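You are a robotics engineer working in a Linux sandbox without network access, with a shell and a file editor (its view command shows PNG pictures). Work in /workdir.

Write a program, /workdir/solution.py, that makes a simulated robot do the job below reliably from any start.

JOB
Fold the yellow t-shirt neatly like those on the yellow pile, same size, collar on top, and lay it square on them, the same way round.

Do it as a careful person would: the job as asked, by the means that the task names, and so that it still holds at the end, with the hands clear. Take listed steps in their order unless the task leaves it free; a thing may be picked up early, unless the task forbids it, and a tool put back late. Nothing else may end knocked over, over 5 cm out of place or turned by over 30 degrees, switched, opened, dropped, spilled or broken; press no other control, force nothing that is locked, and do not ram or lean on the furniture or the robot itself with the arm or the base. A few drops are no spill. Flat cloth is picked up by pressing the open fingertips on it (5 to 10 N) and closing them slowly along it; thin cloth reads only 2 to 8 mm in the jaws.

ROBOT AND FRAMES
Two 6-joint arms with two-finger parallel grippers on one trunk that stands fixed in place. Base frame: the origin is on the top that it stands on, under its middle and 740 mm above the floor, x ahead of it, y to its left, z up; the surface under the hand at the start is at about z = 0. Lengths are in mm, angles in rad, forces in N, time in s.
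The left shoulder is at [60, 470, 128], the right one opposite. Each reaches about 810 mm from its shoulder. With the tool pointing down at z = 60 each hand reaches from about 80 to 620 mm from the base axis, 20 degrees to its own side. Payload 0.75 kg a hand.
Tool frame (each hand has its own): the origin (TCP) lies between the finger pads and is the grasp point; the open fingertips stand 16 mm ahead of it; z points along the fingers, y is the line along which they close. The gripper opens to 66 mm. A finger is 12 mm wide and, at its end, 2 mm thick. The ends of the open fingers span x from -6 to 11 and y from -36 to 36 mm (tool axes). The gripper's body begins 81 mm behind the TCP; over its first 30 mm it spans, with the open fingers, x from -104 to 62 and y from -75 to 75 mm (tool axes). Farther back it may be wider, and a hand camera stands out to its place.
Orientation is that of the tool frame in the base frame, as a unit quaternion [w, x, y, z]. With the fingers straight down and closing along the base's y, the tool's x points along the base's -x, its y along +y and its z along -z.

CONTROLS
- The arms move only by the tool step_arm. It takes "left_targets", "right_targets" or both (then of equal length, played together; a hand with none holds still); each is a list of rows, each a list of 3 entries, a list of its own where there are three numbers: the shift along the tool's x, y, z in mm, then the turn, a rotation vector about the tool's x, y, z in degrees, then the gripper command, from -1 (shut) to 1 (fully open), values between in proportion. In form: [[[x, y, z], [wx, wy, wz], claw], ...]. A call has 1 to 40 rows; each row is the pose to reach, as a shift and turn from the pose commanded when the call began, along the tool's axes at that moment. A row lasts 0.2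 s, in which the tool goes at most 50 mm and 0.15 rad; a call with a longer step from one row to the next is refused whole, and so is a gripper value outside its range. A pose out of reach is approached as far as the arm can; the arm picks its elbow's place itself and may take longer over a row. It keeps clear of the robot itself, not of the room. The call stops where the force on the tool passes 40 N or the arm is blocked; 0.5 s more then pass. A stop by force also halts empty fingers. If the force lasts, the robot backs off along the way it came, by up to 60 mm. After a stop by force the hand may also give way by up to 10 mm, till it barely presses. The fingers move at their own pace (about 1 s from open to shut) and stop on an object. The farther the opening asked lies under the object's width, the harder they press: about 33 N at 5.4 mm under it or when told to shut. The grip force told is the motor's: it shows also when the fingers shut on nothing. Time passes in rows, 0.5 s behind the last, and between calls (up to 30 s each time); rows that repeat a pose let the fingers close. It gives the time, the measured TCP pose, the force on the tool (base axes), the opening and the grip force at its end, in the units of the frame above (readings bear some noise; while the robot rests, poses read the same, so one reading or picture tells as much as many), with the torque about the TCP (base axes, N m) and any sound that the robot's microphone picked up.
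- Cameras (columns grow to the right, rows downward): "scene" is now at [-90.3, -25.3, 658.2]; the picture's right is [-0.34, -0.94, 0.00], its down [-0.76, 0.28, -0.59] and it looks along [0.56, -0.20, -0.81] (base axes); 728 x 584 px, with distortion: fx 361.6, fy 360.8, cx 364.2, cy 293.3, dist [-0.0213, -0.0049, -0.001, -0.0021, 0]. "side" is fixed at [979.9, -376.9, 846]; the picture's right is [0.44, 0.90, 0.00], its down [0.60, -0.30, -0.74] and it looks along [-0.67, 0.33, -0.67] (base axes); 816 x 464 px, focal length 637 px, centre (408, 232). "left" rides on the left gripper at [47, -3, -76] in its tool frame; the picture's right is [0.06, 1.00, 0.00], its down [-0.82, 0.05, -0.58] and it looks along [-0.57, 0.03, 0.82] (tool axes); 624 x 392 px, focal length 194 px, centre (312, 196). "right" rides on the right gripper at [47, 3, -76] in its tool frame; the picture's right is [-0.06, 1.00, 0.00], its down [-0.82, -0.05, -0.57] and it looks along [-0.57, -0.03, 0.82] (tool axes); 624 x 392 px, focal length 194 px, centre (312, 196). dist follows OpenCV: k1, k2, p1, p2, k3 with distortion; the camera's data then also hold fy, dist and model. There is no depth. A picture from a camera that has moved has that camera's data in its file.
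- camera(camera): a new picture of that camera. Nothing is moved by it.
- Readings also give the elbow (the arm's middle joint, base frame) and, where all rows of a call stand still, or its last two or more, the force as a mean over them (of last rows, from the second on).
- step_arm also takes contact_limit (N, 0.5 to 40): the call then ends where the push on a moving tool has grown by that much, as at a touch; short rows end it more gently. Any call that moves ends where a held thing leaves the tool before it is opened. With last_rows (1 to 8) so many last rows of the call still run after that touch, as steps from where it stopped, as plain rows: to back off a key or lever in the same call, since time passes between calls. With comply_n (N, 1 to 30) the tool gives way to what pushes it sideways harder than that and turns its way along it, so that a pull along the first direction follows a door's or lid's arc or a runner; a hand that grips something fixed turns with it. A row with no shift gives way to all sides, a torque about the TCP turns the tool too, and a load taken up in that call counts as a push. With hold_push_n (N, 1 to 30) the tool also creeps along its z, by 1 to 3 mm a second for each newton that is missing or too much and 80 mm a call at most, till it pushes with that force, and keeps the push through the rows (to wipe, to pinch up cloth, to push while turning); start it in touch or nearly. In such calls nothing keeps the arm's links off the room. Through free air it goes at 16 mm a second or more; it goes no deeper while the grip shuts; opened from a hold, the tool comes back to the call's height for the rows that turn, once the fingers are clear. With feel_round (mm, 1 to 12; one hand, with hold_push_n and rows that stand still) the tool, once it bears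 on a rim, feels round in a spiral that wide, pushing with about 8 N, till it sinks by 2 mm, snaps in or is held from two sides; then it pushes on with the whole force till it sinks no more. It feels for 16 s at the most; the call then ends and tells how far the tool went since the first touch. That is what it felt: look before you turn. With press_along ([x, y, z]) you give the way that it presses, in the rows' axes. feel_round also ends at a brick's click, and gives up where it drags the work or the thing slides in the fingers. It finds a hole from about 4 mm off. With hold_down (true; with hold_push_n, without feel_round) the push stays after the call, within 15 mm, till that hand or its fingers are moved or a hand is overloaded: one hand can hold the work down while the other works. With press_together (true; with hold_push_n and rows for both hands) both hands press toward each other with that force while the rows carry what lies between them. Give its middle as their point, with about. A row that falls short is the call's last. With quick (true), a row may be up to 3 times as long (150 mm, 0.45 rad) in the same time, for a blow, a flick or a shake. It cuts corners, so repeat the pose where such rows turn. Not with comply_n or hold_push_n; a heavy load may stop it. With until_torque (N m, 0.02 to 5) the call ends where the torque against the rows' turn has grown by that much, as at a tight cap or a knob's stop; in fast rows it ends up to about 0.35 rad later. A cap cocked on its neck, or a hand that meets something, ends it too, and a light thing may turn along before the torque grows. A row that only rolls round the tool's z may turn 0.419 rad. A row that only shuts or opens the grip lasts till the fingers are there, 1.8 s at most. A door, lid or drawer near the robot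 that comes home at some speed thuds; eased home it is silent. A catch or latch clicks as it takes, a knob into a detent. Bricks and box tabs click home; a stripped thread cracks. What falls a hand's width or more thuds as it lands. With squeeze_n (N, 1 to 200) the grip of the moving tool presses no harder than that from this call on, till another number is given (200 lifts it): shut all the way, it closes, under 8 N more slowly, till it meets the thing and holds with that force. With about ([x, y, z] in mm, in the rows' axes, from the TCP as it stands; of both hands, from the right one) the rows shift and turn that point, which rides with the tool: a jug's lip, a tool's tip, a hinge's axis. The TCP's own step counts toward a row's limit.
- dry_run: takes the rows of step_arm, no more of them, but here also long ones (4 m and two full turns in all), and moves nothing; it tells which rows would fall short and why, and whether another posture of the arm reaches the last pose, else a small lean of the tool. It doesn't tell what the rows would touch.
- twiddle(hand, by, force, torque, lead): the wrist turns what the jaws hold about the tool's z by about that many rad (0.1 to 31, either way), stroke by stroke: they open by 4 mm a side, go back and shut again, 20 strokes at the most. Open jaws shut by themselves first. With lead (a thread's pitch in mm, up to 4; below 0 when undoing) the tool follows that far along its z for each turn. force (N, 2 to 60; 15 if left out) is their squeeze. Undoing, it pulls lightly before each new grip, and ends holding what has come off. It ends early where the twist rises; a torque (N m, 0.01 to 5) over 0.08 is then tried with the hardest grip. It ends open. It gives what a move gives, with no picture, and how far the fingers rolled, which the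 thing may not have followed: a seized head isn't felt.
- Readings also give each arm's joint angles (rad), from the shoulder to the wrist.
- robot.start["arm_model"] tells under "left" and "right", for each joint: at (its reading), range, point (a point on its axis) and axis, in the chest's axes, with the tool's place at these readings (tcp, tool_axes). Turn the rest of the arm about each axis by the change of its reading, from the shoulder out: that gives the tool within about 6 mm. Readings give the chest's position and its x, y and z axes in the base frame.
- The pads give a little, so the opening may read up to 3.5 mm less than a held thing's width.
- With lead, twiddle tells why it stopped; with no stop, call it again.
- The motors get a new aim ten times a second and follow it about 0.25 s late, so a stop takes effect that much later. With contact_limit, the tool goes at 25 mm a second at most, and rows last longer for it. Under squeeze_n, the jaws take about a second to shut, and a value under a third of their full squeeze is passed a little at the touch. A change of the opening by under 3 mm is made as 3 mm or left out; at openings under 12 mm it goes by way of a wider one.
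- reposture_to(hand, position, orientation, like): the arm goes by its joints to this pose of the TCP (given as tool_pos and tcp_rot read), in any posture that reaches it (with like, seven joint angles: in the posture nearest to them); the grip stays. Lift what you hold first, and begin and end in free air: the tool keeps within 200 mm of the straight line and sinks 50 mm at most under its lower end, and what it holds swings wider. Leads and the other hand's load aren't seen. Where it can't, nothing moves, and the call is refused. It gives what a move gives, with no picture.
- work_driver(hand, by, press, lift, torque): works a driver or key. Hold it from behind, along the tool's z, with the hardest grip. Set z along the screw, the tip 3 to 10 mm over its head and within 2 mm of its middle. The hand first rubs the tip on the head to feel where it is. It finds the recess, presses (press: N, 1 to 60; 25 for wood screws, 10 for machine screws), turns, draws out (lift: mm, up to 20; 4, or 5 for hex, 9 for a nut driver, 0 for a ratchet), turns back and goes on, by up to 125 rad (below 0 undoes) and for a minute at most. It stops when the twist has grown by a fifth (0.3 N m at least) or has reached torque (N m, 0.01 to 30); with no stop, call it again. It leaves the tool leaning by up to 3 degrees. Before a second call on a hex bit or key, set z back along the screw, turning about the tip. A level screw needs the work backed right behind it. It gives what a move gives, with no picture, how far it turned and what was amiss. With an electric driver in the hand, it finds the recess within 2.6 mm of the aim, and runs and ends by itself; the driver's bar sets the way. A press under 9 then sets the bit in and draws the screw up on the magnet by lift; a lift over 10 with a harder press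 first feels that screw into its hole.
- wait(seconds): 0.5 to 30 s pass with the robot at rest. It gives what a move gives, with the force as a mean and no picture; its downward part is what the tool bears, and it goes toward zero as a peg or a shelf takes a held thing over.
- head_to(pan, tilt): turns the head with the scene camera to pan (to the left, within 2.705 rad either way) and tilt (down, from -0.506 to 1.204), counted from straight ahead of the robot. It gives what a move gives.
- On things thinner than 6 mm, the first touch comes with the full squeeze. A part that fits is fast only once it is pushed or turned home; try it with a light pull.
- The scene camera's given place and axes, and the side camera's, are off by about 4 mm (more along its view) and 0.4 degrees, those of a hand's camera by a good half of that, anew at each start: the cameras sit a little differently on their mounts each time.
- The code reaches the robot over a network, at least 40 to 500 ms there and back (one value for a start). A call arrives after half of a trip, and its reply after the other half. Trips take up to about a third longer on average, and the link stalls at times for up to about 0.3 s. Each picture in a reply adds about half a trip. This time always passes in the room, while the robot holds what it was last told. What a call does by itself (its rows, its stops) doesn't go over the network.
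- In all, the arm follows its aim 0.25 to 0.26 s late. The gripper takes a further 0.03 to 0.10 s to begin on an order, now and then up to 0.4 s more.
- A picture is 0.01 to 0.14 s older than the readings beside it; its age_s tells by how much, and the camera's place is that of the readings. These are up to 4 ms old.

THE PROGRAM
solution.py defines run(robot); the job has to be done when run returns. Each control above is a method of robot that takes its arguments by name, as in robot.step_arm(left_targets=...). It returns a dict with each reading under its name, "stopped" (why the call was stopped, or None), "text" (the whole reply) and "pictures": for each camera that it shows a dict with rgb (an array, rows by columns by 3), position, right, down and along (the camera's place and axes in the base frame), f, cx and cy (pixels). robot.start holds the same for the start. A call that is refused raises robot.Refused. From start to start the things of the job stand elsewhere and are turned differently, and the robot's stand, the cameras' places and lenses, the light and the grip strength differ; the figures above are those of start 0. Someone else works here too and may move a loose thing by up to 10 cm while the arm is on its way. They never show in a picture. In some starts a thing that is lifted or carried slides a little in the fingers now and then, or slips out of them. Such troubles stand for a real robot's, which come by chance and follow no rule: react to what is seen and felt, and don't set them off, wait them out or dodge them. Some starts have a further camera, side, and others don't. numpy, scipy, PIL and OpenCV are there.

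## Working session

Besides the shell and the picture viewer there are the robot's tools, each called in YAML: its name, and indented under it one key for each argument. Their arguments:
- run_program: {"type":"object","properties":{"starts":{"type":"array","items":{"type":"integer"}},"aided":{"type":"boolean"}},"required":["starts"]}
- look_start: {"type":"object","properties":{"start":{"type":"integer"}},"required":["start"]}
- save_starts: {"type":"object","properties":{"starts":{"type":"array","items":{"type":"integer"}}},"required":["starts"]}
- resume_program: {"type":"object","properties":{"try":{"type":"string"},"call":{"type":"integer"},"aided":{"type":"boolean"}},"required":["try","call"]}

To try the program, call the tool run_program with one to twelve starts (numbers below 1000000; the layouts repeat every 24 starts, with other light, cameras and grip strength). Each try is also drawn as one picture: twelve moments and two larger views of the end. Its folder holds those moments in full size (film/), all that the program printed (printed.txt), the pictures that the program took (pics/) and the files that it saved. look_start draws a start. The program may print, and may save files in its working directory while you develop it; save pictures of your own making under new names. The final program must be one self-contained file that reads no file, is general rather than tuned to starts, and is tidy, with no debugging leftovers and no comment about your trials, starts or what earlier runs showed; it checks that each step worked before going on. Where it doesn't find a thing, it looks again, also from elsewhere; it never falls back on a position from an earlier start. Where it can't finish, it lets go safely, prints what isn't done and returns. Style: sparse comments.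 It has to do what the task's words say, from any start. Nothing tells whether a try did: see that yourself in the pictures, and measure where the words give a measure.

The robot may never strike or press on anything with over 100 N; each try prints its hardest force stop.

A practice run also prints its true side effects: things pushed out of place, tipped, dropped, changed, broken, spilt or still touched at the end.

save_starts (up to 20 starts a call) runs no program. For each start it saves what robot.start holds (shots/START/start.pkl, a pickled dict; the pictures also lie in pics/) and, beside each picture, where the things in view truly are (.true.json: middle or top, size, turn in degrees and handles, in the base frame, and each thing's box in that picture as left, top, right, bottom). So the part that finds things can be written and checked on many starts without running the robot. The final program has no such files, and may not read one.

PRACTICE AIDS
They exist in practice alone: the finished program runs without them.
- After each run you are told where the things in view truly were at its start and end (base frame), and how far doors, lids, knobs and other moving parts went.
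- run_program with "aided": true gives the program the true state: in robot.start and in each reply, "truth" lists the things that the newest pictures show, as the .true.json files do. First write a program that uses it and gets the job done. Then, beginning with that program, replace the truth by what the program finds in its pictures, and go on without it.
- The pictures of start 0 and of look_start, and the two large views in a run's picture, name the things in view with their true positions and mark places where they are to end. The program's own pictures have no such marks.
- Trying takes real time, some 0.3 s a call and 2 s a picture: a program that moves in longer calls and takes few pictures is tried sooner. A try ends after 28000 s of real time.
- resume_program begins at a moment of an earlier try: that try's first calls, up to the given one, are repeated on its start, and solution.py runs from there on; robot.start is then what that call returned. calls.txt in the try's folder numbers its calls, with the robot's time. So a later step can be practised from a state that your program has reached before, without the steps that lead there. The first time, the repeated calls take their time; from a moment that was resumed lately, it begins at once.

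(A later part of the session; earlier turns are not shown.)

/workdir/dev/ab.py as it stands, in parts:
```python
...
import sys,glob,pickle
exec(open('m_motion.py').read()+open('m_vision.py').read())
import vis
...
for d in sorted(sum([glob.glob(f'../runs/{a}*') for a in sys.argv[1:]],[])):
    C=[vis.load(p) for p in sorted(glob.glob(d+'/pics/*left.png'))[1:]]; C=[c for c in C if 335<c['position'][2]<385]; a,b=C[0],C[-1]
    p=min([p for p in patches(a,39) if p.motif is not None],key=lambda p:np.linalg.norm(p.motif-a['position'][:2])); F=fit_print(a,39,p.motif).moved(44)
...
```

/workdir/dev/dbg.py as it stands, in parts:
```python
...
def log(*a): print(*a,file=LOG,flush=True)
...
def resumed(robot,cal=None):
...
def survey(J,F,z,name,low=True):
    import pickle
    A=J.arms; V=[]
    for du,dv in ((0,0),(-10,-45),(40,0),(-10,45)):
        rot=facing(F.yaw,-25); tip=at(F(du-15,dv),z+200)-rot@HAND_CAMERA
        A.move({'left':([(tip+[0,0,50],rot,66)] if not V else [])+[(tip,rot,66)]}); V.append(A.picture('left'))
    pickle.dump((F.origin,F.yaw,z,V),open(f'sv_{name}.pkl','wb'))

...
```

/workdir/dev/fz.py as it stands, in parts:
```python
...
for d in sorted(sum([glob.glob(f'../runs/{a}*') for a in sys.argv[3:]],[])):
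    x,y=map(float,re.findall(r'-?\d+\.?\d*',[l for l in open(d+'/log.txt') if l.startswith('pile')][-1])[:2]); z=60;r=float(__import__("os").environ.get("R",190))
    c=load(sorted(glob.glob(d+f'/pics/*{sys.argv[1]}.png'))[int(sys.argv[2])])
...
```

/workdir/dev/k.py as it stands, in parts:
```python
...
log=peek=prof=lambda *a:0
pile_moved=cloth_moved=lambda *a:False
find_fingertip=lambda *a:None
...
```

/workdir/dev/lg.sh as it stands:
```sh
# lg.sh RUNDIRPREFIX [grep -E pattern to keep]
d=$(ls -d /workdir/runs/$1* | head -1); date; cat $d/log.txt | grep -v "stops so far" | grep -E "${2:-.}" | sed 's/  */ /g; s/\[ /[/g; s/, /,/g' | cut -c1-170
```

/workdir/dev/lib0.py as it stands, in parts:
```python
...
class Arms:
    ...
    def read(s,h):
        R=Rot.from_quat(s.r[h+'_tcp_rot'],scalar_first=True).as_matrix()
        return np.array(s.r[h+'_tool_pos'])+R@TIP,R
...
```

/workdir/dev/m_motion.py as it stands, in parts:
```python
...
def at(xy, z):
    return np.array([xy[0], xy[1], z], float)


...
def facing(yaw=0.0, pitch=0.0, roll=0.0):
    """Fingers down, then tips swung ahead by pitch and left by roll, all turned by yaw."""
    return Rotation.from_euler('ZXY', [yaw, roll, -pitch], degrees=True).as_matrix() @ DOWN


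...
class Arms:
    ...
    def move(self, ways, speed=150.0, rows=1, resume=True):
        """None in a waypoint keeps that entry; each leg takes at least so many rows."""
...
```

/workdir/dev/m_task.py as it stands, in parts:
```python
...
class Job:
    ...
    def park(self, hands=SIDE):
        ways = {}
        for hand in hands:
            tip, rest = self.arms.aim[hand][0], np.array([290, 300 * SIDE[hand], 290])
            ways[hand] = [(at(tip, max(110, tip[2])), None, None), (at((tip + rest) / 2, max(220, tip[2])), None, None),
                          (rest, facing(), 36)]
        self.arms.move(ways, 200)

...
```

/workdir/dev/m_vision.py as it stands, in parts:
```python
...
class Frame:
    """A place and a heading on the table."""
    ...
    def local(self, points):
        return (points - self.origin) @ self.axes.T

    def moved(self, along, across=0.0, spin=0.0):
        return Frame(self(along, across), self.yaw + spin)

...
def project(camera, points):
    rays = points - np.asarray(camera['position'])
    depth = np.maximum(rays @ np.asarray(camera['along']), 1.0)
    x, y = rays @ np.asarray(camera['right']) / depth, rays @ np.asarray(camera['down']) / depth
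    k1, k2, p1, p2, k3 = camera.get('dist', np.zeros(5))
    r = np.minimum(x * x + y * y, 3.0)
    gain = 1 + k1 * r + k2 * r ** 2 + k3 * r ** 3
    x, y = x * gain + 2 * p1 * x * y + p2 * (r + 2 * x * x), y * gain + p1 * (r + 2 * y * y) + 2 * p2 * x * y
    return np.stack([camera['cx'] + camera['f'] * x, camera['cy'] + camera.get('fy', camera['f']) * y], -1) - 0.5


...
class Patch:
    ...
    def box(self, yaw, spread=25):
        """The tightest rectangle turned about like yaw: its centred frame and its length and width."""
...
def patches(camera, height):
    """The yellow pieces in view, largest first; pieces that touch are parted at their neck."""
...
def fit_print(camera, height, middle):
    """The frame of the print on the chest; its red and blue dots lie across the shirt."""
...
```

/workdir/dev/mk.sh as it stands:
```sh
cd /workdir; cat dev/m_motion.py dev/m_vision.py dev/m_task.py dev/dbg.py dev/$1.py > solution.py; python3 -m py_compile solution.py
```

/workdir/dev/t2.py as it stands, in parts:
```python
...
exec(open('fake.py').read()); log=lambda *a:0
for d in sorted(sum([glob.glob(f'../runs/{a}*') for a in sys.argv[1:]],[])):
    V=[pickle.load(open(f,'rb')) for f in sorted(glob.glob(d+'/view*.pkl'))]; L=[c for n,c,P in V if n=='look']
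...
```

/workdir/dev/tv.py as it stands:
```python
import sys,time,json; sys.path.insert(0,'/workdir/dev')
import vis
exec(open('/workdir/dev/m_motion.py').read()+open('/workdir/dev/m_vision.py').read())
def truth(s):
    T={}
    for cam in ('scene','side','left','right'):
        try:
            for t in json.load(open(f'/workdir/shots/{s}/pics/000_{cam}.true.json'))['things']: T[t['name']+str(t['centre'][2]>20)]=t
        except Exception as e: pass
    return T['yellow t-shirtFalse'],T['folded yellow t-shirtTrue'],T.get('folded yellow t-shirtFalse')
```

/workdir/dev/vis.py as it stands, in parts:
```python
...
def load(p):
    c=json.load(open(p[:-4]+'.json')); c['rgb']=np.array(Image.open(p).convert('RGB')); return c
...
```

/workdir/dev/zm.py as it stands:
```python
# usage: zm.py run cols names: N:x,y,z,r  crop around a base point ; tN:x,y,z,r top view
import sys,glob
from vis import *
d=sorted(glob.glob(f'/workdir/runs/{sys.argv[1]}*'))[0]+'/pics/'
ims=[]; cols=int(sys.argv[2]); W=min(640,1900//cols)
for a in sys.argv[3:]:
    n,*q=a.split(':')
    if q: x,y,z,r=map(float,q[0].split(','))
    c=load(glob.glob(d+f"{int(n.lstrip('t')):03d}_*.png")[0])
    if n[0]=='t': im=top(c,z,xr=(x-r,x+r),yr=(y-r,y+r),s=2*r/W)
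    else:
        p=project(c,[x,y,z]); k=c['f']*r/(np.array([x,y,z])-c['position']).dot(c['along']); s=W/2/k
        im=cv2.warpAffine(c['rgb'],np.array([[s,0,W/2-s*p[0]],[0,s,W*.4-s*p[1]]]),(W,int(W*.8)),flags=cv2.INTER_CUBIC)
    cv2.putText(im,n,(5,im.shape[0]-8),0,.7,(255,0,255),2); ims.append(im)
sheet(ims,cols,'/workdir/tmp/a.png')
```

resume_program:
  try: "041_start7"
  call: 96
  aided: true

```text
start 7: the program ran to its end; ended at 255 s after 63 calls; force stops 0; side effects: tee is still touched; picture: runs/045_start7/film.png
truly, at the start (base frame, mm): yellow t-shirt middle [445.0, -106.0, 2.0], its own corners (two of the hem, then the upper outer ends) [[203.0, 45.0, 2.0], [225.0, -288.0, 3.0], [574.0, -350.0, 2.0], [543.0, 153.0, 4.0]], the middle of its top edge [647.0, -93.0, 2.0], 100% lying open; wooden chest middle [324.0, -455.0, 39.0], turned -90.0 degrees; wooden pelvis middle [325.0, -560.0, 27.0], turned -90.0 degrees; wooden foot middle [239.0, -510.0, 17.0], turned -90.0 degrees; folded yellow t-shirt middle [244.0, 300.0, 31.0], turned -101.0 degrees; wooden foot middle [239.0, -570.0, 17.0], turned -90.0 degrees; folded yellow t-shirt middle [246.0, 293.0, 10.0], turned -102.0 degrees; figure plinth middle [295.0, -690.0, 15.0], turned -90.0 degrees; leaflet middle [588.0, -730.0, 133.0], turned -90.0 degrees; wooden thigh middle [354.0, -815.0, 51.0], turned -90.0 degrees; wooden head middle [294.0, -815.0, 32.0], turned -90.0 degrees; wooden upper arm middle [227.0, -820.0, 13.0], turned -90.0 degrees; wooden shin middle [294.0, -868.0, 47.0], turned -90.0 degrees
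truly, at the end (base frame, mm): yellow t-shirt middle [231.0, 297.0, 55.0], its own corners (two of the hem, then the upper outer ends) [[282.0, 305.0, 44.0], [289.0, 249.0, 46.0], [260.0, 333.0, 43.0], [236.0, 266.0, 47.0]], the middle of its top edge [348.0, 288.0, 45.0], 28% lying open; folded yellow t-shirt middle [245.0, 301.0, 31.0], turned -100.0 degrees; folded yellow t-shirt middle [246.0, 293.0, 10.0], turned -102.0 degrees; wooden chest middle [324.0, -455.0, 39.0], turned -90.0 degrees; wooden foot middle [239.0, -510.0, 17.0], turned -90.0 degrees; wooden pelvis middle [325.0, -560.0, 27.0], turned -90.0 degrees; wooden foot middle [239.0, -570.0, 17.0], turned -90.0 degrees
```

```bash
cd /workdir/dev; sed -i 's/^pile_moved=cloth_moved=/area_near=pile_moved=cloth_moved=/' k.py; bash lg.sh 045_start7 "^(bundle|lay|hangs|MOVED|FINAL|RES|clamp|TROU|park|smooth|print)" | cut -c1-150 | tail -32; grep " T " ../runs/045*/log.txt | tail -3;  python3 zm.py 045 5 $(ls ../runs/045*/pics | grep scene.png | tail -15 | head -10| cut -c1-3 | sed "s/$/:310,-100,50,230/") $(ls ../runs/045*/pics | grep scene.png | tail -4 | cut -c1-3 | sed "s/$/:240,280,100,230/") $(ls ../runs/045*/pics | grep side.png | tail -1 | cut -c1-3 | sed "s/$/:240,280,150,260/")
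```

```text
smooth t170.7 w241 | l [366 -42 32] e[-4 -3 1] F[-16 11 10] op 44.3 0 
smooth t172.2 w254 | l [366 -42 17] e[2 -5 18] F[-20 17 23] op 4.7 23 
smooth t173.6 w270 | l [360 -22 17] e[4 -6 17] F[13 -15 7] op 4.7 23 
smooth t175.1 w282 | l [360 -22 32] e[0 -1 0] F[12 -12 -4] op 44.3 0 
smooth t176.9 w289 | l [373 53 32] e[-2 -5 2] F[11 -12 -4] op 44.3 0 
smooth t178.5 w291 | l [371 44 170] e[0 -1 -10] F[1 0 -8] op 44.3 0 
TROUBLE the far sleeve hung loose
park t181.4 w294 | l [290 300 290] e[0 -2 -7] F[1 0 -9] op 37.4 0 | r [290 -300 290] e[0 2 1] F[-2 -2 -1] op 37.4 0 
bundle <[322.1 -113.2] 16.6> [200.7 183.6] [-10.4 -7.3] ([(-90,-95,84),(0,-91,92),(80,-93,92)],'u',[(-70,-98,98),(0,-101,91),(70,-99,105)])
park t193.0 w373 | r [290 -300 290] e[1 3 -7] F[5 4 -2] op 36.4 0 
bundle <[321.6 -81.6] 14.1> [203.7 187. ] [-16.9 -1.1] ([(-90,-96,88),(0,-92,95),(80,-95,92)],'u',[(-70,-100,100),(0,-103,95),(70,-103,105)])
print_from_above t195.1 w377 | l [231 303 259] e[1 1 -3] F[11 -7 7] op 65.9 0 
park t197.0 w381 | l [290 300 290] e[0 -1 -4] F[2 0 -6] op 36.0 0 
bundle <[321.4 -81.1] 13.1> [204. 186.8] [-16.7 -1.9] ([(-90,-98,86),(0,-92,95),(80,-94,92)],'u',[(-70,-98,100),(0,-103,95),(70,-103,105)])
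park t222.8 w584 | r [290 -300 290] e[-1 4 -3] F[-9 -6 -10] op 37.8 0 
clamp [-9. 14.2]
lay t225.8 w619 | l [326 -142 194] e[0 0 -16] F[2 0 -8] op 8.6 22 
lay t234.7 w717 | l [224 316 59] e[0 0 -1] F[4 0 6] op 8.3 20 
smooth t236.3 w736 | l [224 316 74] e[-2 0 -4] F[1 1 -10] op 43.9 0 
smooth t237.7 w746 | l [219 345 74] e[0 -2 -3] F[12 0 -10] op 43.9 0 
smooth t239.1 w757 | l [179 361 74] e[2 -2 -2] F[12 0 -10] op 43.9 0 
smooth t240.6 w768 | l [228 354 74] e[-2 -1 -1] F[-11 -2 5] op 43.9 0 
smooth t242.4 w781 | l [297 338 74] e[-2 1 -3] F[-13 -1 3] op 43.9 0 
smooth t243.9 w793 | l [297 338 59] e[0 0 -1] F[-7 2 6] op 5.0 23 
smooth t245.3 w807 | l [299 358 59] e[-2 -1 -3] F[14 2 -1] op 5.0 23 
smooth t246.7 w817 | l [299 358 74] e[-2 0 -5] F[5 0 -9] op 43.9 0 
smooth t248.5 w831 | l [342 421 74] e[1 -2 -3] F[-13 -4 3] op 43.9 0 
smooth t250.1 w843 | l [336 414 170] e[-1 -1 -4] F[0 1 -7] op 43.9 0 
print_from_above t252.4 w860 | l [231 303 259] e[1 0 -2] F[12 -8 8] op 65.9 0 
park t254.3 w874 | l [290 300 290] e[-1 0 -5] F[1 0 -7] op 35.6 0 
RESULT [-9.2 -2.1] 5.9315444979389635
FINAL [-14.5 -10.3] 0.5 [218.6 196.2] [-22.4 2.2] ([(-90,-115,87),(0,-111,87),(80,-99,87)],'u',[(-70,-126,102),(0,-125,90),(70,-118,89)])
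      T [[276, 296, 47], [288, 248, 46], [259, 332, 47], [233, 262, 46], [343, 278, 49], [227, 292, 84]] 57.0
      T [[276, 295, 49], [288, 248, 46], [260, 333, 44], [233, 262, 46], [344, 275, 44], [229, 292, 79]] 56.0
      T [[282, 306, 46], [288, 248, 46], [260, 333, 43], [236, 266, 47], [348, 290, 47], [231, 298, 81]] 56.0
```

View /workdir/tmp/a.png

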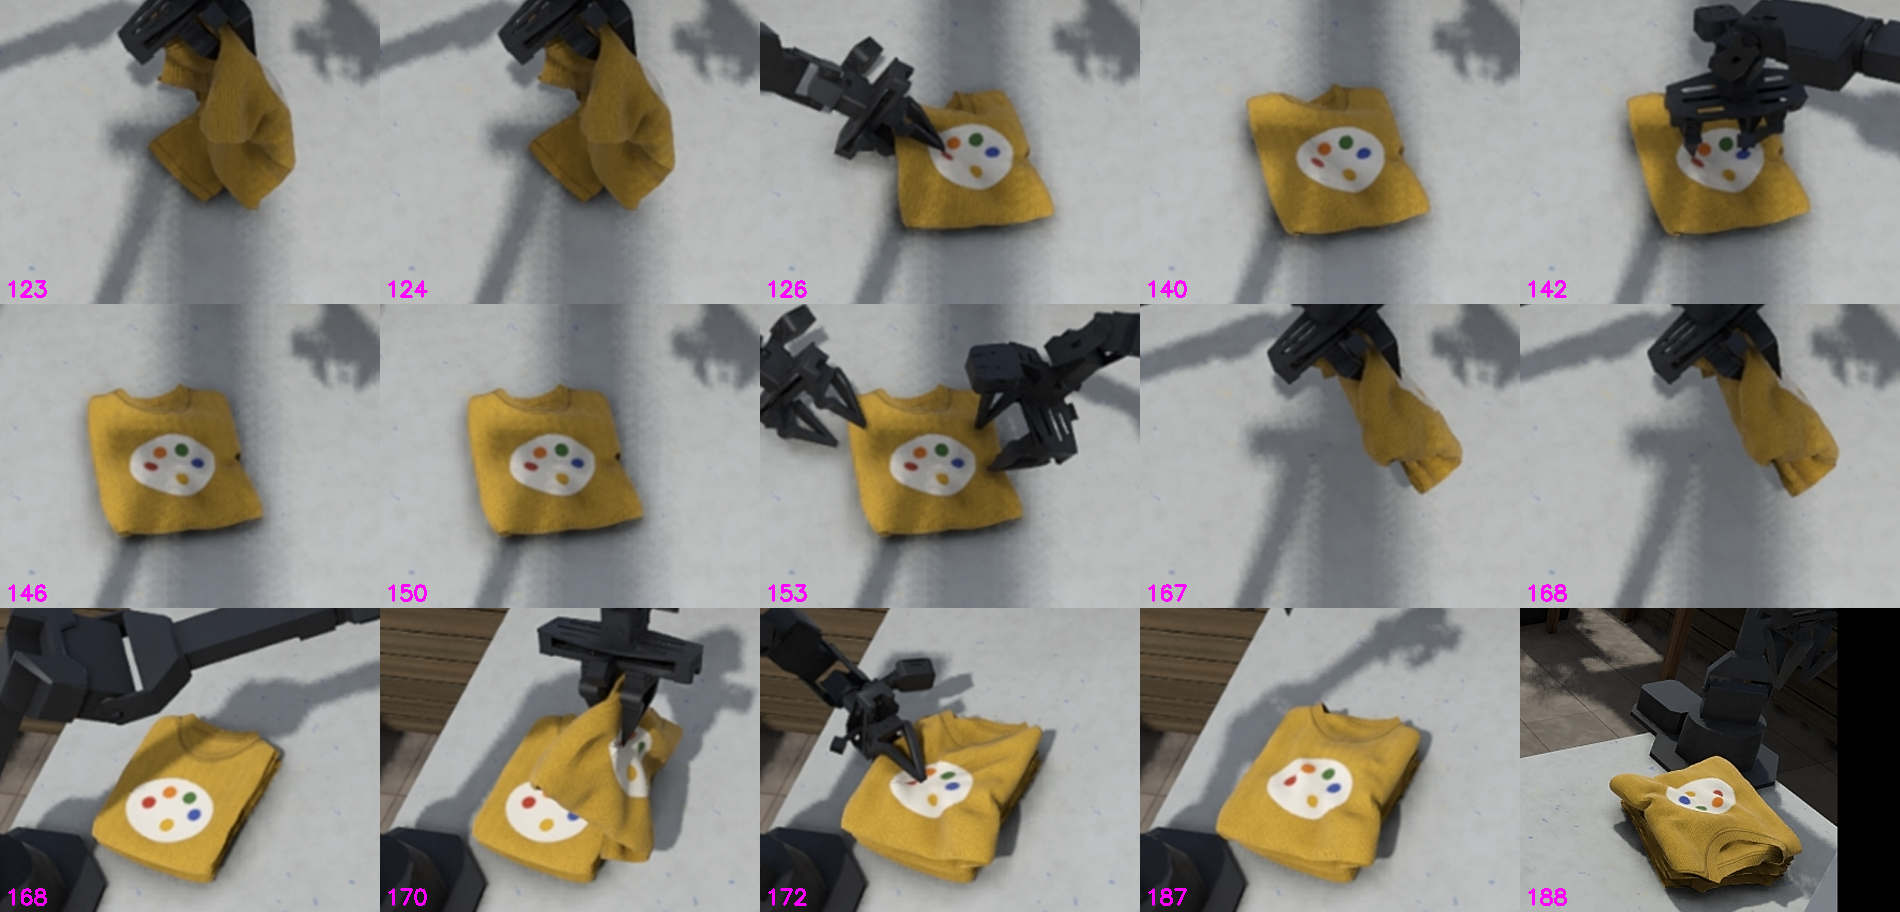

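```bash
cd /workdir/dev; cat ../runs/045*/printed.txt; cat ../runs/041_start7/printed.txt | tail -3; L=$(ls ../runs/045*/pics | grep left.png | cut -c1-3 | tail -2); python3 zm.py 045 3 $(for l in $L; do echo t$l:150,390,42,130; done) 187:150,410,40,130 188:150,410,40,160 $(for l in $L; do echo $l:150,390,42,200; done)
```

```text
Not done: squaring the shirt with the pile, and what follows it; it lies 24 mm and 11 degrees off.
```

View /workdir/tmp/a.png

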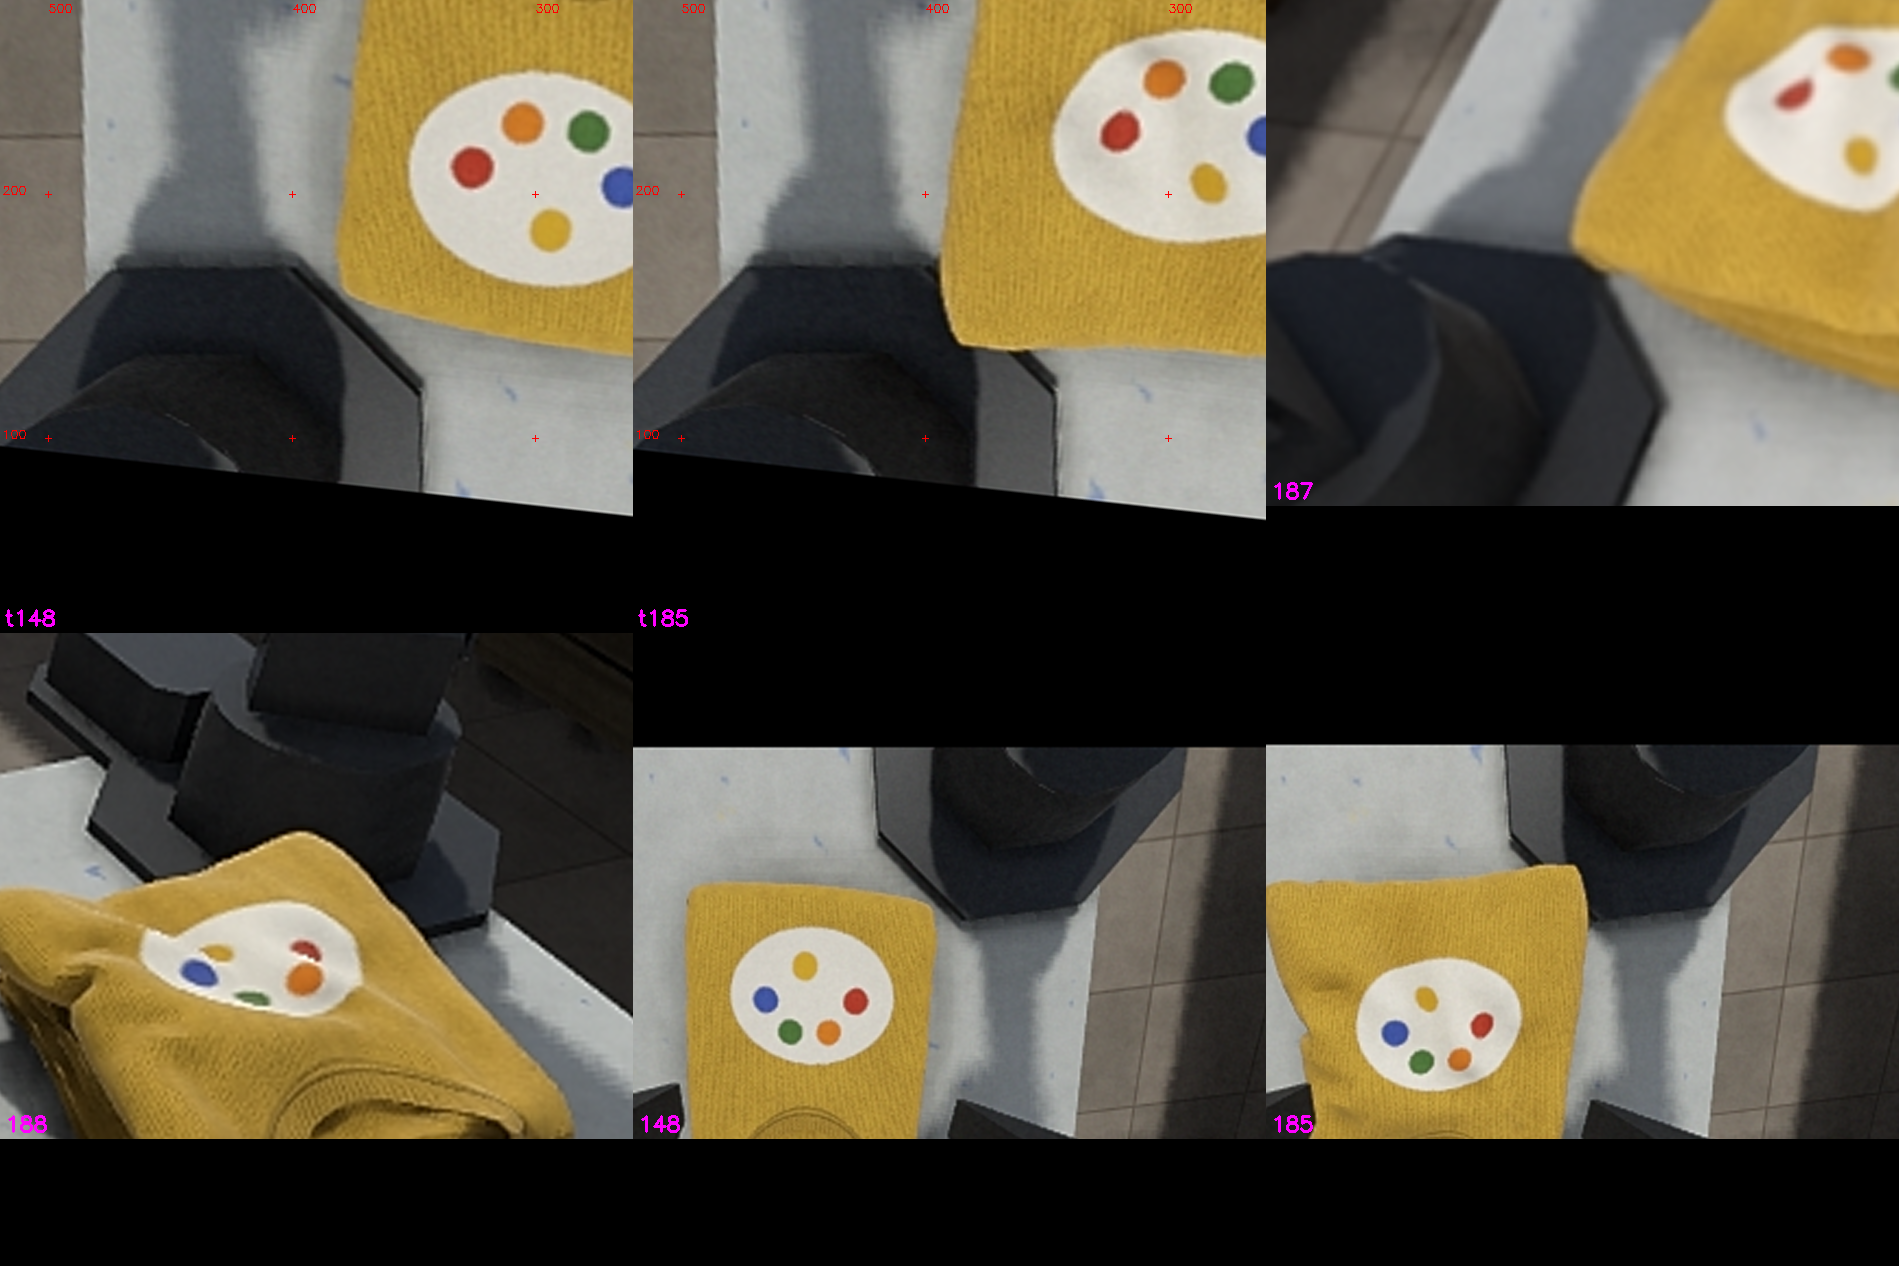

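View /workdir/runs/045_start7/film.png

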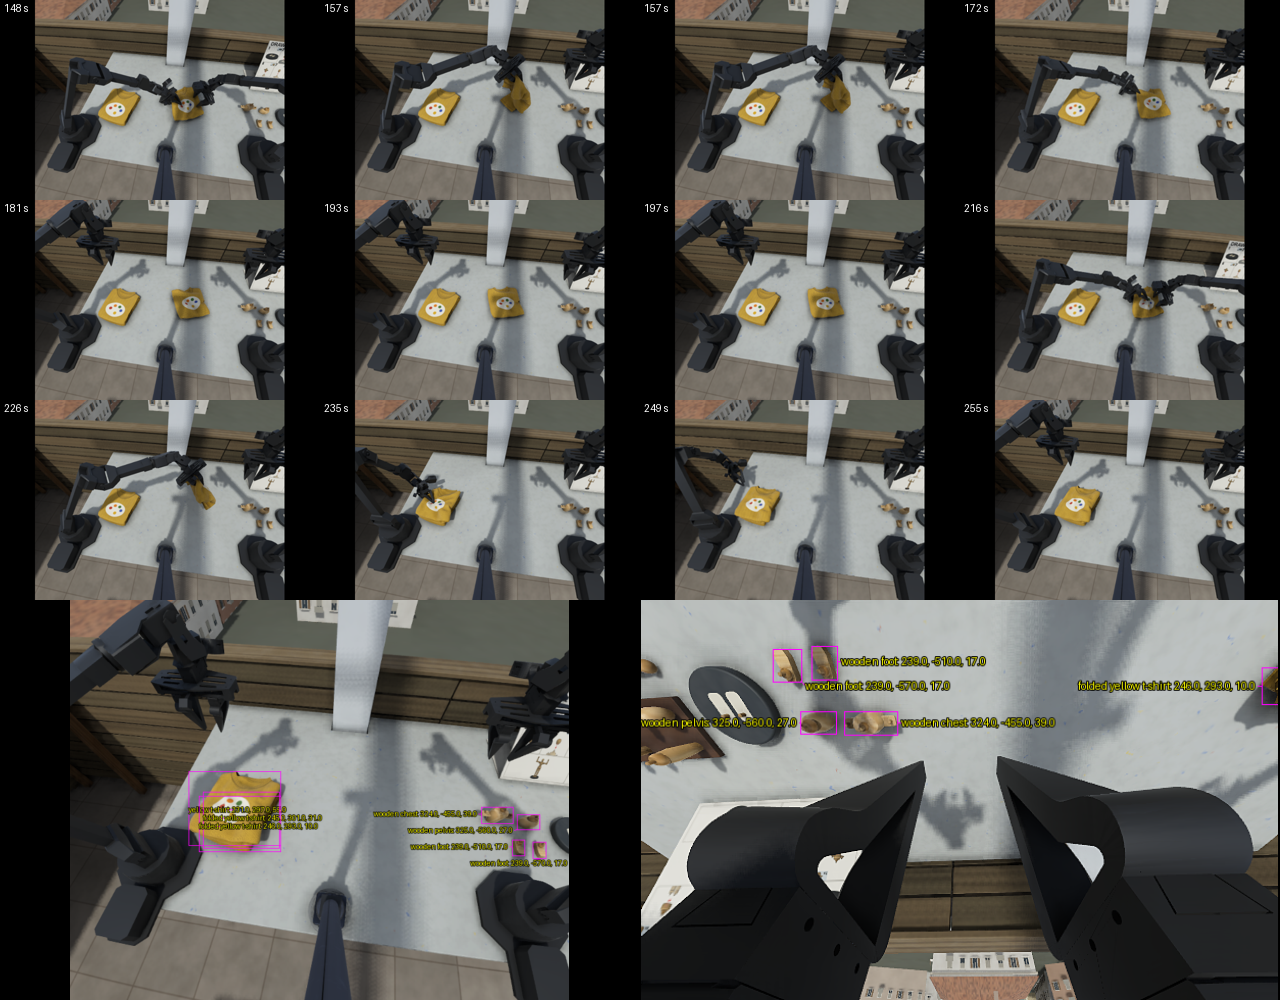

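```bash
cd /workdir/dev; tail -22 ../runs/045*/calls.txt | paste -s; cat > h2.py <<'E'
def run(robot):
    J=resumed(robot,([0.3,-0.3,0.6,0.2,1.2,0.3],[-1.8,1,-1.4,3.5,2.8,-0.9],[6.4,2])); A=J.arms
    J.pile=Frame((237.5,301.9),-9.9); survey(J,J.pile,75,'end')
E
bash mk.sh h2
```

```text
138 225.8 s step_arm	139 225.9 s camera	140 226.1 s camera	141 229.7 s step_arm	142 229.8 s camera	143 234.7 s step_arm	144 234.8 s camera	145 236.3 s step_arm	146 237.7 s step_arm	147 239.1 s step_arm	148 240.6 s step_arm	149 242.4 s step_arm	150 243.9 s step_arm	151 245.3 s step_arm	152 246.7 s step_arm	153 248.5 s step_arm	154 250.1 s step_arm	155 252.4 s step_arm	156 252.5 s camera	157 254.3 s step_arm	158 254.4 s camera	159 254.5 s camera
```

resume_program:
  try: "045_start7"
  call: 186
  aided: true

```text
refused: call: 1 to 159 in that try
```

resume_program:
  try: "045_start7"
  call: 157
  aided: true

```text
start 7: the program ran to its end; ended at 260 s after 8 calls; force stops 0; side effects: tee is still touched; picture: runs/046_start7/film.png
truly, at the start (base frame, mm): yellow t-shirt middle [445.0, -106.0, 2.0], its own corners (two of the hem, then the upper outer ends) [[203.0, 45.0, 2.0], [225.0, -288.0, 3.0], [574.0, -350.0, 2.0], [543.0, 153.0, 4.0]], the middle of its top edge [647.0, -93.0, 2.0], 100% lying open; wooden chest middle [324.0, -455.0, 39.0], turned -90.0 degrees; wooden pelvis middle [325.0, -560.0, 27.0], turned -90.0 degrees; wooden foot middle [239.0, -510.0, 17.0], turned -90.0 degrees; folded yellow t-shirt middle [244.0, 300.0, 31.0], turned -101.0 degrees; wooden foot middle [239.0, -570.0, 17.0], turned -90.0 degrees; folded yellow t-shirt middle [246.0, 293.0, 10.0], turned -102.0 degrees; figure plinth middle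 [295.0, -690.0, 15.0], turned -90.0 degrees; leaflet middle [588.0, -730.0, 133.0], turned -90.0 degrees; wooden thigh middle [354.0, -815.0, 51.0], turned -90.0 degrees; wooden head middle [294.0, -815.0, 32.0], turned -90.0 degrees; wooden upper arm middle [227.0, -820.0, 13.0], turned -90.0 degrees; wooden shin middle [294.0, -868.0, 47.0], turned -90.0 degrees
truly, at the end (base frame, mm): yellow t-shirt middle [231.0, 297.0, 55.0], its own corners (two of the hem, then the upper outer ends) [[282.0, 305.0, 44.0], [289.0, 249.0, 46.0], [260.0, 333.0, 43.0], [236.0, 266.0, 47.0]], the middle of its top edge [348.0, 288.0, 45.0], 28% lying open; folded yellow t-shirt middle [245.0, 301.0, 31.0], turned -100.0 degrees; folded yellow t-shirt middle [246.0, 293.0, 10.0], turned -102.0 degrees; wooden chest middle [324.0, -455.0, 39.0], turned -90.0 degrees; wooden foot middle [239.0, -510.0, 17.0], turned -90.0 degrees; wooden pelvis middle [325.0, -560.0, 27.0], turned -90.0 degrees; wooden foot middle [239.0, -570.0, 17.0], turned -90.0 degrees
```

```bash
cd /workdir/dev; cat > h2.py <<'E'
def run(robot):
    J=resumed(robot,([0.3,-0.3,0.6,0.2,1.2,0.3],[-1.8,1,-1.4,3.5,2.8,-0.9],[6.4,2])); A=J.arms
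    P=J.pile=Frame((237.5,301.9),-9.9); rot=facing(P.yaw)
    A.move({'left':[(at(P(-15,10),110),rot,62),(at(P(-15,10),52),rot,62)]},100)
    A.move({'left':[(at(P(-1,5),52),facing(P.yaw-3),62)]},30); J.park(['left'])
    survey(J,J.pile,75,'end')
E
bash mk.sh h2
```

```text
(no output)
```

resume_program:
  try: "045_start7"
  call: 157
  aided: true

```text
start 7: the program ran to its end; ended at 267 s after 11 calls; force stops 0; side effects: none; picture: runs/047_start7/film.png
truly, at the start (base frame, mm): yellow t-shirt middle [445.0, -106.0, 2.0], its own corners (two of the hem, then the upper outer ends) [[203.0, 45.0, 2.0], [225.0, -288.0, 3.0], [574.0, -350.0, 2.0], [543.0, 153.0, 4.0]], the middle of its top edge [647.0, -93.0, 2.0], 100% lying open; wooden chest middle [324.0, -455.0, 39.0], turned -90.0 degrees; wooden pelvis middle [325.0, -560.0, 27.0], turned -90.0 degrees; wooden foot middle [239.0, -510.0, 17.0], turned -90.0 degrees; folded yellow t-shirt middle [244.0, 300.0, 31.0], turned -101.0 degrees; wooden foot middle [239.0, -570.0, 17.0], turned -90.0 degrees; folded yellow t-shirt middle [246.0, 293.0, 10.0], turned -102.0 degrees; figure plinth middle [295.0, -690.0, 15.0], turned -90.0 degrees; leaflet middle [588.0, -730.0, 133.0], turned -90.0 degrees; wooden thigh middle [354.0, -815.0, 51.0], turned -90.0 degrees; wooden head middle [294.0, -815.0, 32.0], turned -90.0 degrees; wooden upper arm middle [227.0, -820.0, 13.0], turned -90.0 degrees; wooden shin middle [294.0, -868.0, 47.0], turned -90.0 degrees
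truly, at the end (base frame, mm): yellow t-shirt middle [236.0, 294.0, 55.0], its own corners (two of the hem, then the upper outer ends) [[286.0, 299.0, 47.0], [289.0, 249.0, 47.0], [268.0, 328.0, 43.0], [241.0, 262.0, 46.0]], the middle of its top edge [352.0, 276.0, 46.0], 28% lying open; folded yellow t-shirt middle [245.0, 301.0, 31.0], turned -100.0 degrees; folded yellow t-shirt middle [246.0, 293.0, 10.0], turned -102.0 degrees; wooden chest middle [324.0, -455.0, 39.0], turned -90.0 degrees; wooden foot middle [239.0, -510.0, 17.0], turned -90.0 degrees; wooden pelvis middle [325.0, -560.0, 27.0], turned -90.0 degrees; wooden foot middle [239.0, -570.0, 17.0], turned -90.0 degrees
```

```bash
cd /workdir/dev; cat ../runs/047*/log.txt | head -8; python3 sv.py 046 end 047 end
```

```text
run t257.5 w33 | l [224 314  52] e[-1 -1  2] F[ 0 -1  9] op 61.9 0 
      T [[282, 305, 44], [289, 249, 46], [260, 333, 43], [236, 266, 46], [348, 288, 45], [231, 298, 80]] 54.0
run t258.7 w45 | l [237 307  52] e[-1 -1  1] F[-10   7  -2] op 61.9 0 
      T [[287, 299, 48], [289, 249, 46], [269, 327, 42], [241, 262, 45], [352, 276, 45], [237, 294, 83]] 54.0
park t261.2 w55 | l [290 300 290] e[1 0 2] F[ -9   6 -12] op 35.6 0 
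      T [[286, 299, 47], [289, 249, 47], [268, 328, 43], [241, 262, 46], [352, 276, 46], [236, 294, 79]] 55.0
survey t263.0 w57 | l [226 304 172] e[0 1 2] F[1 0 6] op 65.9 0 
survey t264.2 w59 | l [209 261 172] e[-1  1  0] F[-9  9 -3] op 65.9 0 
```

View /workdir/tmp/b.png

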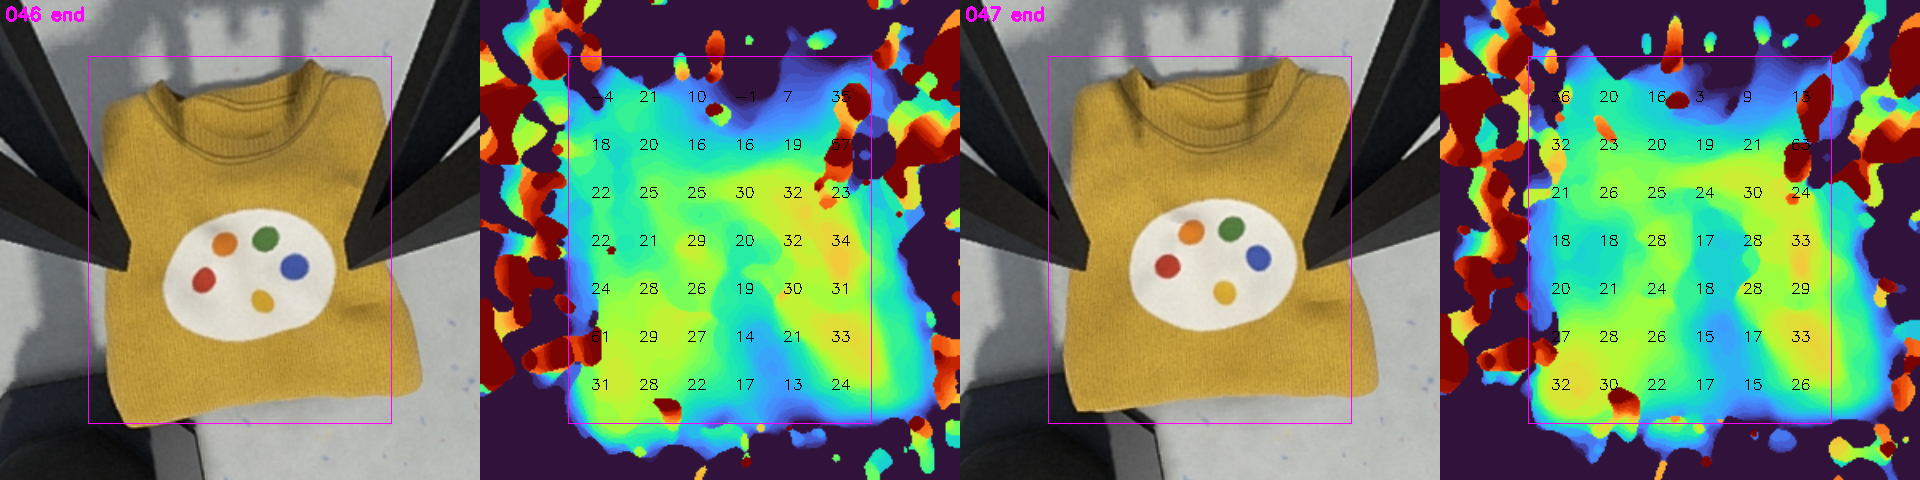

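```bash
cd /workdir/dev; sed -i "s/(at(P(-1,5),52),facing(P.yaw-3),62)/(at(P(-15,10),52),rot,62)/" h2.py; bash mk.sh h2
```

```text
(no output)
```

resume_program:
  try: "045_start7"
  call: 157
  aided: true

```text
start 7: the program ran to its end; ended at 267 s after 11 calls; force stops 0; side effects: tee is still touched; picture: runs/048_start7/film.png
truly, at the start (base frame, mm): yellow t-shirt middle [445.0, -106.0, 2.0], its own corners (two of the hem, then the upper outer ends) [[203.0, 45.0, 2.0], [225.0, -288.0, 3.0], [574.0, -350.0, 2.0], [543.0, 153.0, 4.0]], the middle of its top edge [647.0, -93.0, 2.0], 100% lying open; wooden chest middle [324.0, -455.0, 39.0], turned -90.0 degrees; wooden pelvis middle [325.0, -560.0, 27.0], turned -90.0 degrees; wooden foot middle [239.0, -510.0, 17.0], turned -90.0 degrees; folded yellow t-shirt middle [244.0, 300.0, 31.0], turned -101.0 degrees; wooden foot middle [239.0, -570.0, 17.0], turned -90.0 degrees; folded yellow t-shirt middle [246.0, 293.0, 10.0], turned -102.0 degrees; figure plinth middle [295.0, -690.0, 15.0], turned -90.0 degrees; leaflet middle [588.0, -730.0, 133.0], turned -90.0 degrees; wooden thigh middle [354.0, -815.0, 51.0], turned -90.0 degrees; wooden head middle [294.0, -815.0, 32.0], turned -90.0 degrees; wooden upper arm middle [227.0, -820.0, 13.0], turned -90.0 degrees; wooden shin middle [294.0, -868.0, 47.0], turned -90.0 degrees
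truly, at the end (base frame, mm): yellow t-shirt middle [230.0, 297.0, 55.0], its own corners (two of the hem, then the upper outer ends) [[282.0, 305.0, 44.0], [289.0, 249.0, 46.0], [260.0, 333.0, 43.0], [236.0, 265.0, 47.0]], the middle of its top edge [347.0, 288.0, 45.0], 28% lying open; folded yellow t-shirt middle [245.0, 301.0, 31.0], turned -100.0 degrees; folded yellow t-shirt middle [246.0, 293.0, 10.0], turned -102.0 degrees; wooden chest middle [324.0, -455.0, 39.0], turned -90.0 degrees; wooden foot middle [239.0, -510.0, 17.0], turned -90.0 degrees; wooden pelvis middle [325.0, -560.0, 27.0], turned -90.0 degrees; wooden foot middle [239.0, -570.0, 17.0], turned -90.0 degrees
```

```bash
cd /workdir/dev; cat > t3.py <<'E'
import sys,glob,pickle
exec(open('m_motion.py').read()+open('m_vision.py').read())
import vis
np.set_printoptions(precision=0,suppress=True,linewidth=200)
num=lambda l:np.array(re.findall(r'-?\d+\.?\d*',l),float)
for d in sorted(sum([glob.glob(f'../runs/{a}*') for a in sys.argv[1:]],[])):
    C=[vis.load(p) for p in sorted(glob.glob(d+'/pics/*left.png'))[1:]]; C=[c for c in C if 335<c['position'][2]<385]; a,b=C[0],C[-1]
    near=lambda c,h:min([p for p in patches(c,h) if p.motif is not None],key=lambda p:np.linalg.norm(p.motif-a['position'][:2]))
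    p=near(a,39); F=fit_print(a,39,p.motif).moved(44); B0,s0=p.box(F.yaw); q=near(b,54); B,s=q.box(F.yaw); L=F.local(q.points); L0=F.local(p.points)
    R=num([l for l in open(d+'/log.txt') if l.startswith('RESULT')][0])
    print(d[8:].ljust(11),'pile',F.local(B0.origin),s0,L0.min(0),L0.max(0),'| box',np.r_[F.local(B.origin),B.yaw-F.yaw],s,'print',R,'ext',L.min(0),L.max(0))
E
python3 t3.py 041_start0 041_start3 041_start8 042 043
```

```text
041_start0  pile [-8. -3.] [202. 169.] [-111.  -90.] [99. 85.] | box [-21.  -7.   6.] [219. 187.] print [-22. -10.   6.] ext [-141. -114.] [99. 92.]
041_start3  pile [-7. -1.] [207. 173.] [-113.  -91.] [103.  87.] | box [-17. -11.   8.] [223. 198.] print [-17. -18.   9.] ext [-148. -117.] [108.  98.]
041_start8  pile [-6. -2.] [206. 173.] [-112.  -92.] [104.  88.] | box [-14. -11.   9.] [224. 192.] print [-16. -17.   8.] ext [-142. -119.] [112. 100.]
042_start24 pile [-7. -2.] [205. 173.] [-112.  -94.] [103.  88.] | box [2. 4. 0.] [215. 176.] print [ 6. 13. -4.] ext [-108.  -88.] [116.  95.]
042_start25 pile [-8. -1.] [201. 168.] [-111.  -90.] [100.  86.] | box [-1.  4. -2.] [211. 173.] print [ 2.  7. -1.] ext [-112.  -87.] [112.  97.]
042_start26 pile [-7. -2.] [207. 175.] [-113.  -92.] [104.  89.] | box [ 1. -4. -2.] [215. 186.] print [ 4.  2. -1.] ext [-109. -102.] [114.  94.]
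042_start27 pile [-8. -2.] [201. 169.] [-111.  -89.] [99. 87.] | box [-1.  8.  0.] [207. 179.] print [ 8. 22. -1.] ext [-106.  -84.] [112.  99.]
042_start28 pile [-6. -2.] [207. 172.] [-111.  -91.] [104.  88.] | box [3. 6. 0.] [216. 180.] print [11. 14. -6.] ext [-108.  -87.] [118. 103.]
042_start30 pile [-6. -3.] [207. 174.] [-112.  -94.] [105.  87.] | box [ 1. -2.  2.] [217. 191.] print [ 5. -3. -1.] ext [-108. -104.] [120.  96.]
042_start31 pile [-8. -2.] [201. 169.] [-111.  -89.] [99. 86.] | box [-2.  3. -0.] [208. 175.] print [ 4.  9. -7.] ext [-107.  -88.] [109.  96.]
042_start32 pile [-7. -2.] [204. 173.] [-111.  -91.] [102.  88.] | box [-2.  4.  2.] [215. 184.] print [1. 6. 1.] ext [-114.  -91.] [114.  99.]
042_start33 pile [-6. -3.] [204. 170.] [-110.  -92.] [104.  85.] | box [ 2. -5. -3.] [215. 175.] print [ 6.  0. -6.] ext [-108.  -99.] [117.  86.]
042_start34 pile [-7. -1.] [205. 173.] [-112.  -91.] [103.  88.] | box [4. 0. 5.] [213. 185.] print [11. -0.  2.] ext [-105. -101.] [122.  97.]
042_start35 pile [-8. -1.] [197. 167.] [-109.  -90.] [97. 85.] | box [ 2.  4. -4.] [208. 169.] print [10. 16. -6.] ext [-105.  -83.] [114.  95.]
042_start5  pile [-7. -2.] [205. 173.] [-112.  -91.] [102.  87.] | box [-7.  3. -2.] [213. 174.] print [-2. 11. -2.] ext [-120.  -87.] [107.  92.]
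043_start24 pile [-7. -2.] [205. 173.] [-112.  -90.] [102.  88.] | box [ 3.  5. -6.] [218. 179.] print [ 8. 11. -6.] ext [-111.  -92.] [120. 106.]
043_start25 pile [-8. -2.] [201. 169.] [-111.  -89.] [99. 85.] | box [-3.  5. -4.] [212. 196.] print [-1.  5. -2.] ext [-112.  -95.] [113. 111.]
043_start26 pile [-7. -2.] [207. 175.] [-113.  -93.] [104.  88.] | box [-7. -4. -1.] [222. 176.] print [-6.  3. -2.] ext [-122.  -94.] [110.  87.]
043_start27 pile [-8. -1.] [201. 170.] [-111.  -90.] [99. 88.] | box [-2.  5. -4.] [210. 194.] print [ 1.  8. -5.] ext [-113.  -97.] [108. 113.]
043_start28 pile [-6. -2.] [207. 173.] [-112.  -91.] [104.  88.] | box [  3. -10.  -2.] [218. 186.] print [  6. -14.  -0.] ext [-110. -106.] [118.  91.]
043_start29 pile [-7. -2.] [205. 172.] [-111.  -91.] [103.  87.] | box [-14.   3.  -8.] [222. 177.] print [-14.  15.  -7.] ext [-132.  -90.] [105. 102.]
043_start30 pile [-6. -3.] [207. 174.] [-112.  -93.] [104.  88.] | box [-0.  6. -5.] [222. 193.] print [ 0.  6. -6.] ext [-119.  -98.] [117. 114.]
043_start32 pile [-7. -2.] [205. 173.] [-111.  -91.] [102.  88.] | box [-6. -4.  1.] [218. 197.] print [-4. -3. -4.] ext [-120. -108.] [112.  97.]
043_start33 pile [-7. -4.] [203. 169.] [-110.  -91.] [102.  85.] | box [-3.  1. -4.] [213. 170.] print [-3.  2. -4.] ext [-115.  -96.] [111.  91.]
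043_start34 pile [-7. -1.] [206. 173.] [-112.  -90.] [103.  88.] | box [ 1. -3.  4.] [223. 179.] print [ 3. -2.  4.] ext [-117.  -97.] [119.  89.]
043_start35 pile [-8. -1.] [197. 165.] [-109.  -88.] [97. 84.] | box [-7.  6.  2.] [210. 182.] print [-4.  6. -0.] ext [-115.  -88.] [108. 100.]
043_start7  pile [-7. -2.] [203. 170.] [-111.  -89.] [102.  87.] | box [ -4. -10.   2.] [222. 183.] print [-4. -9.  3.] ext [-119. -107.] [117.  87.]
```

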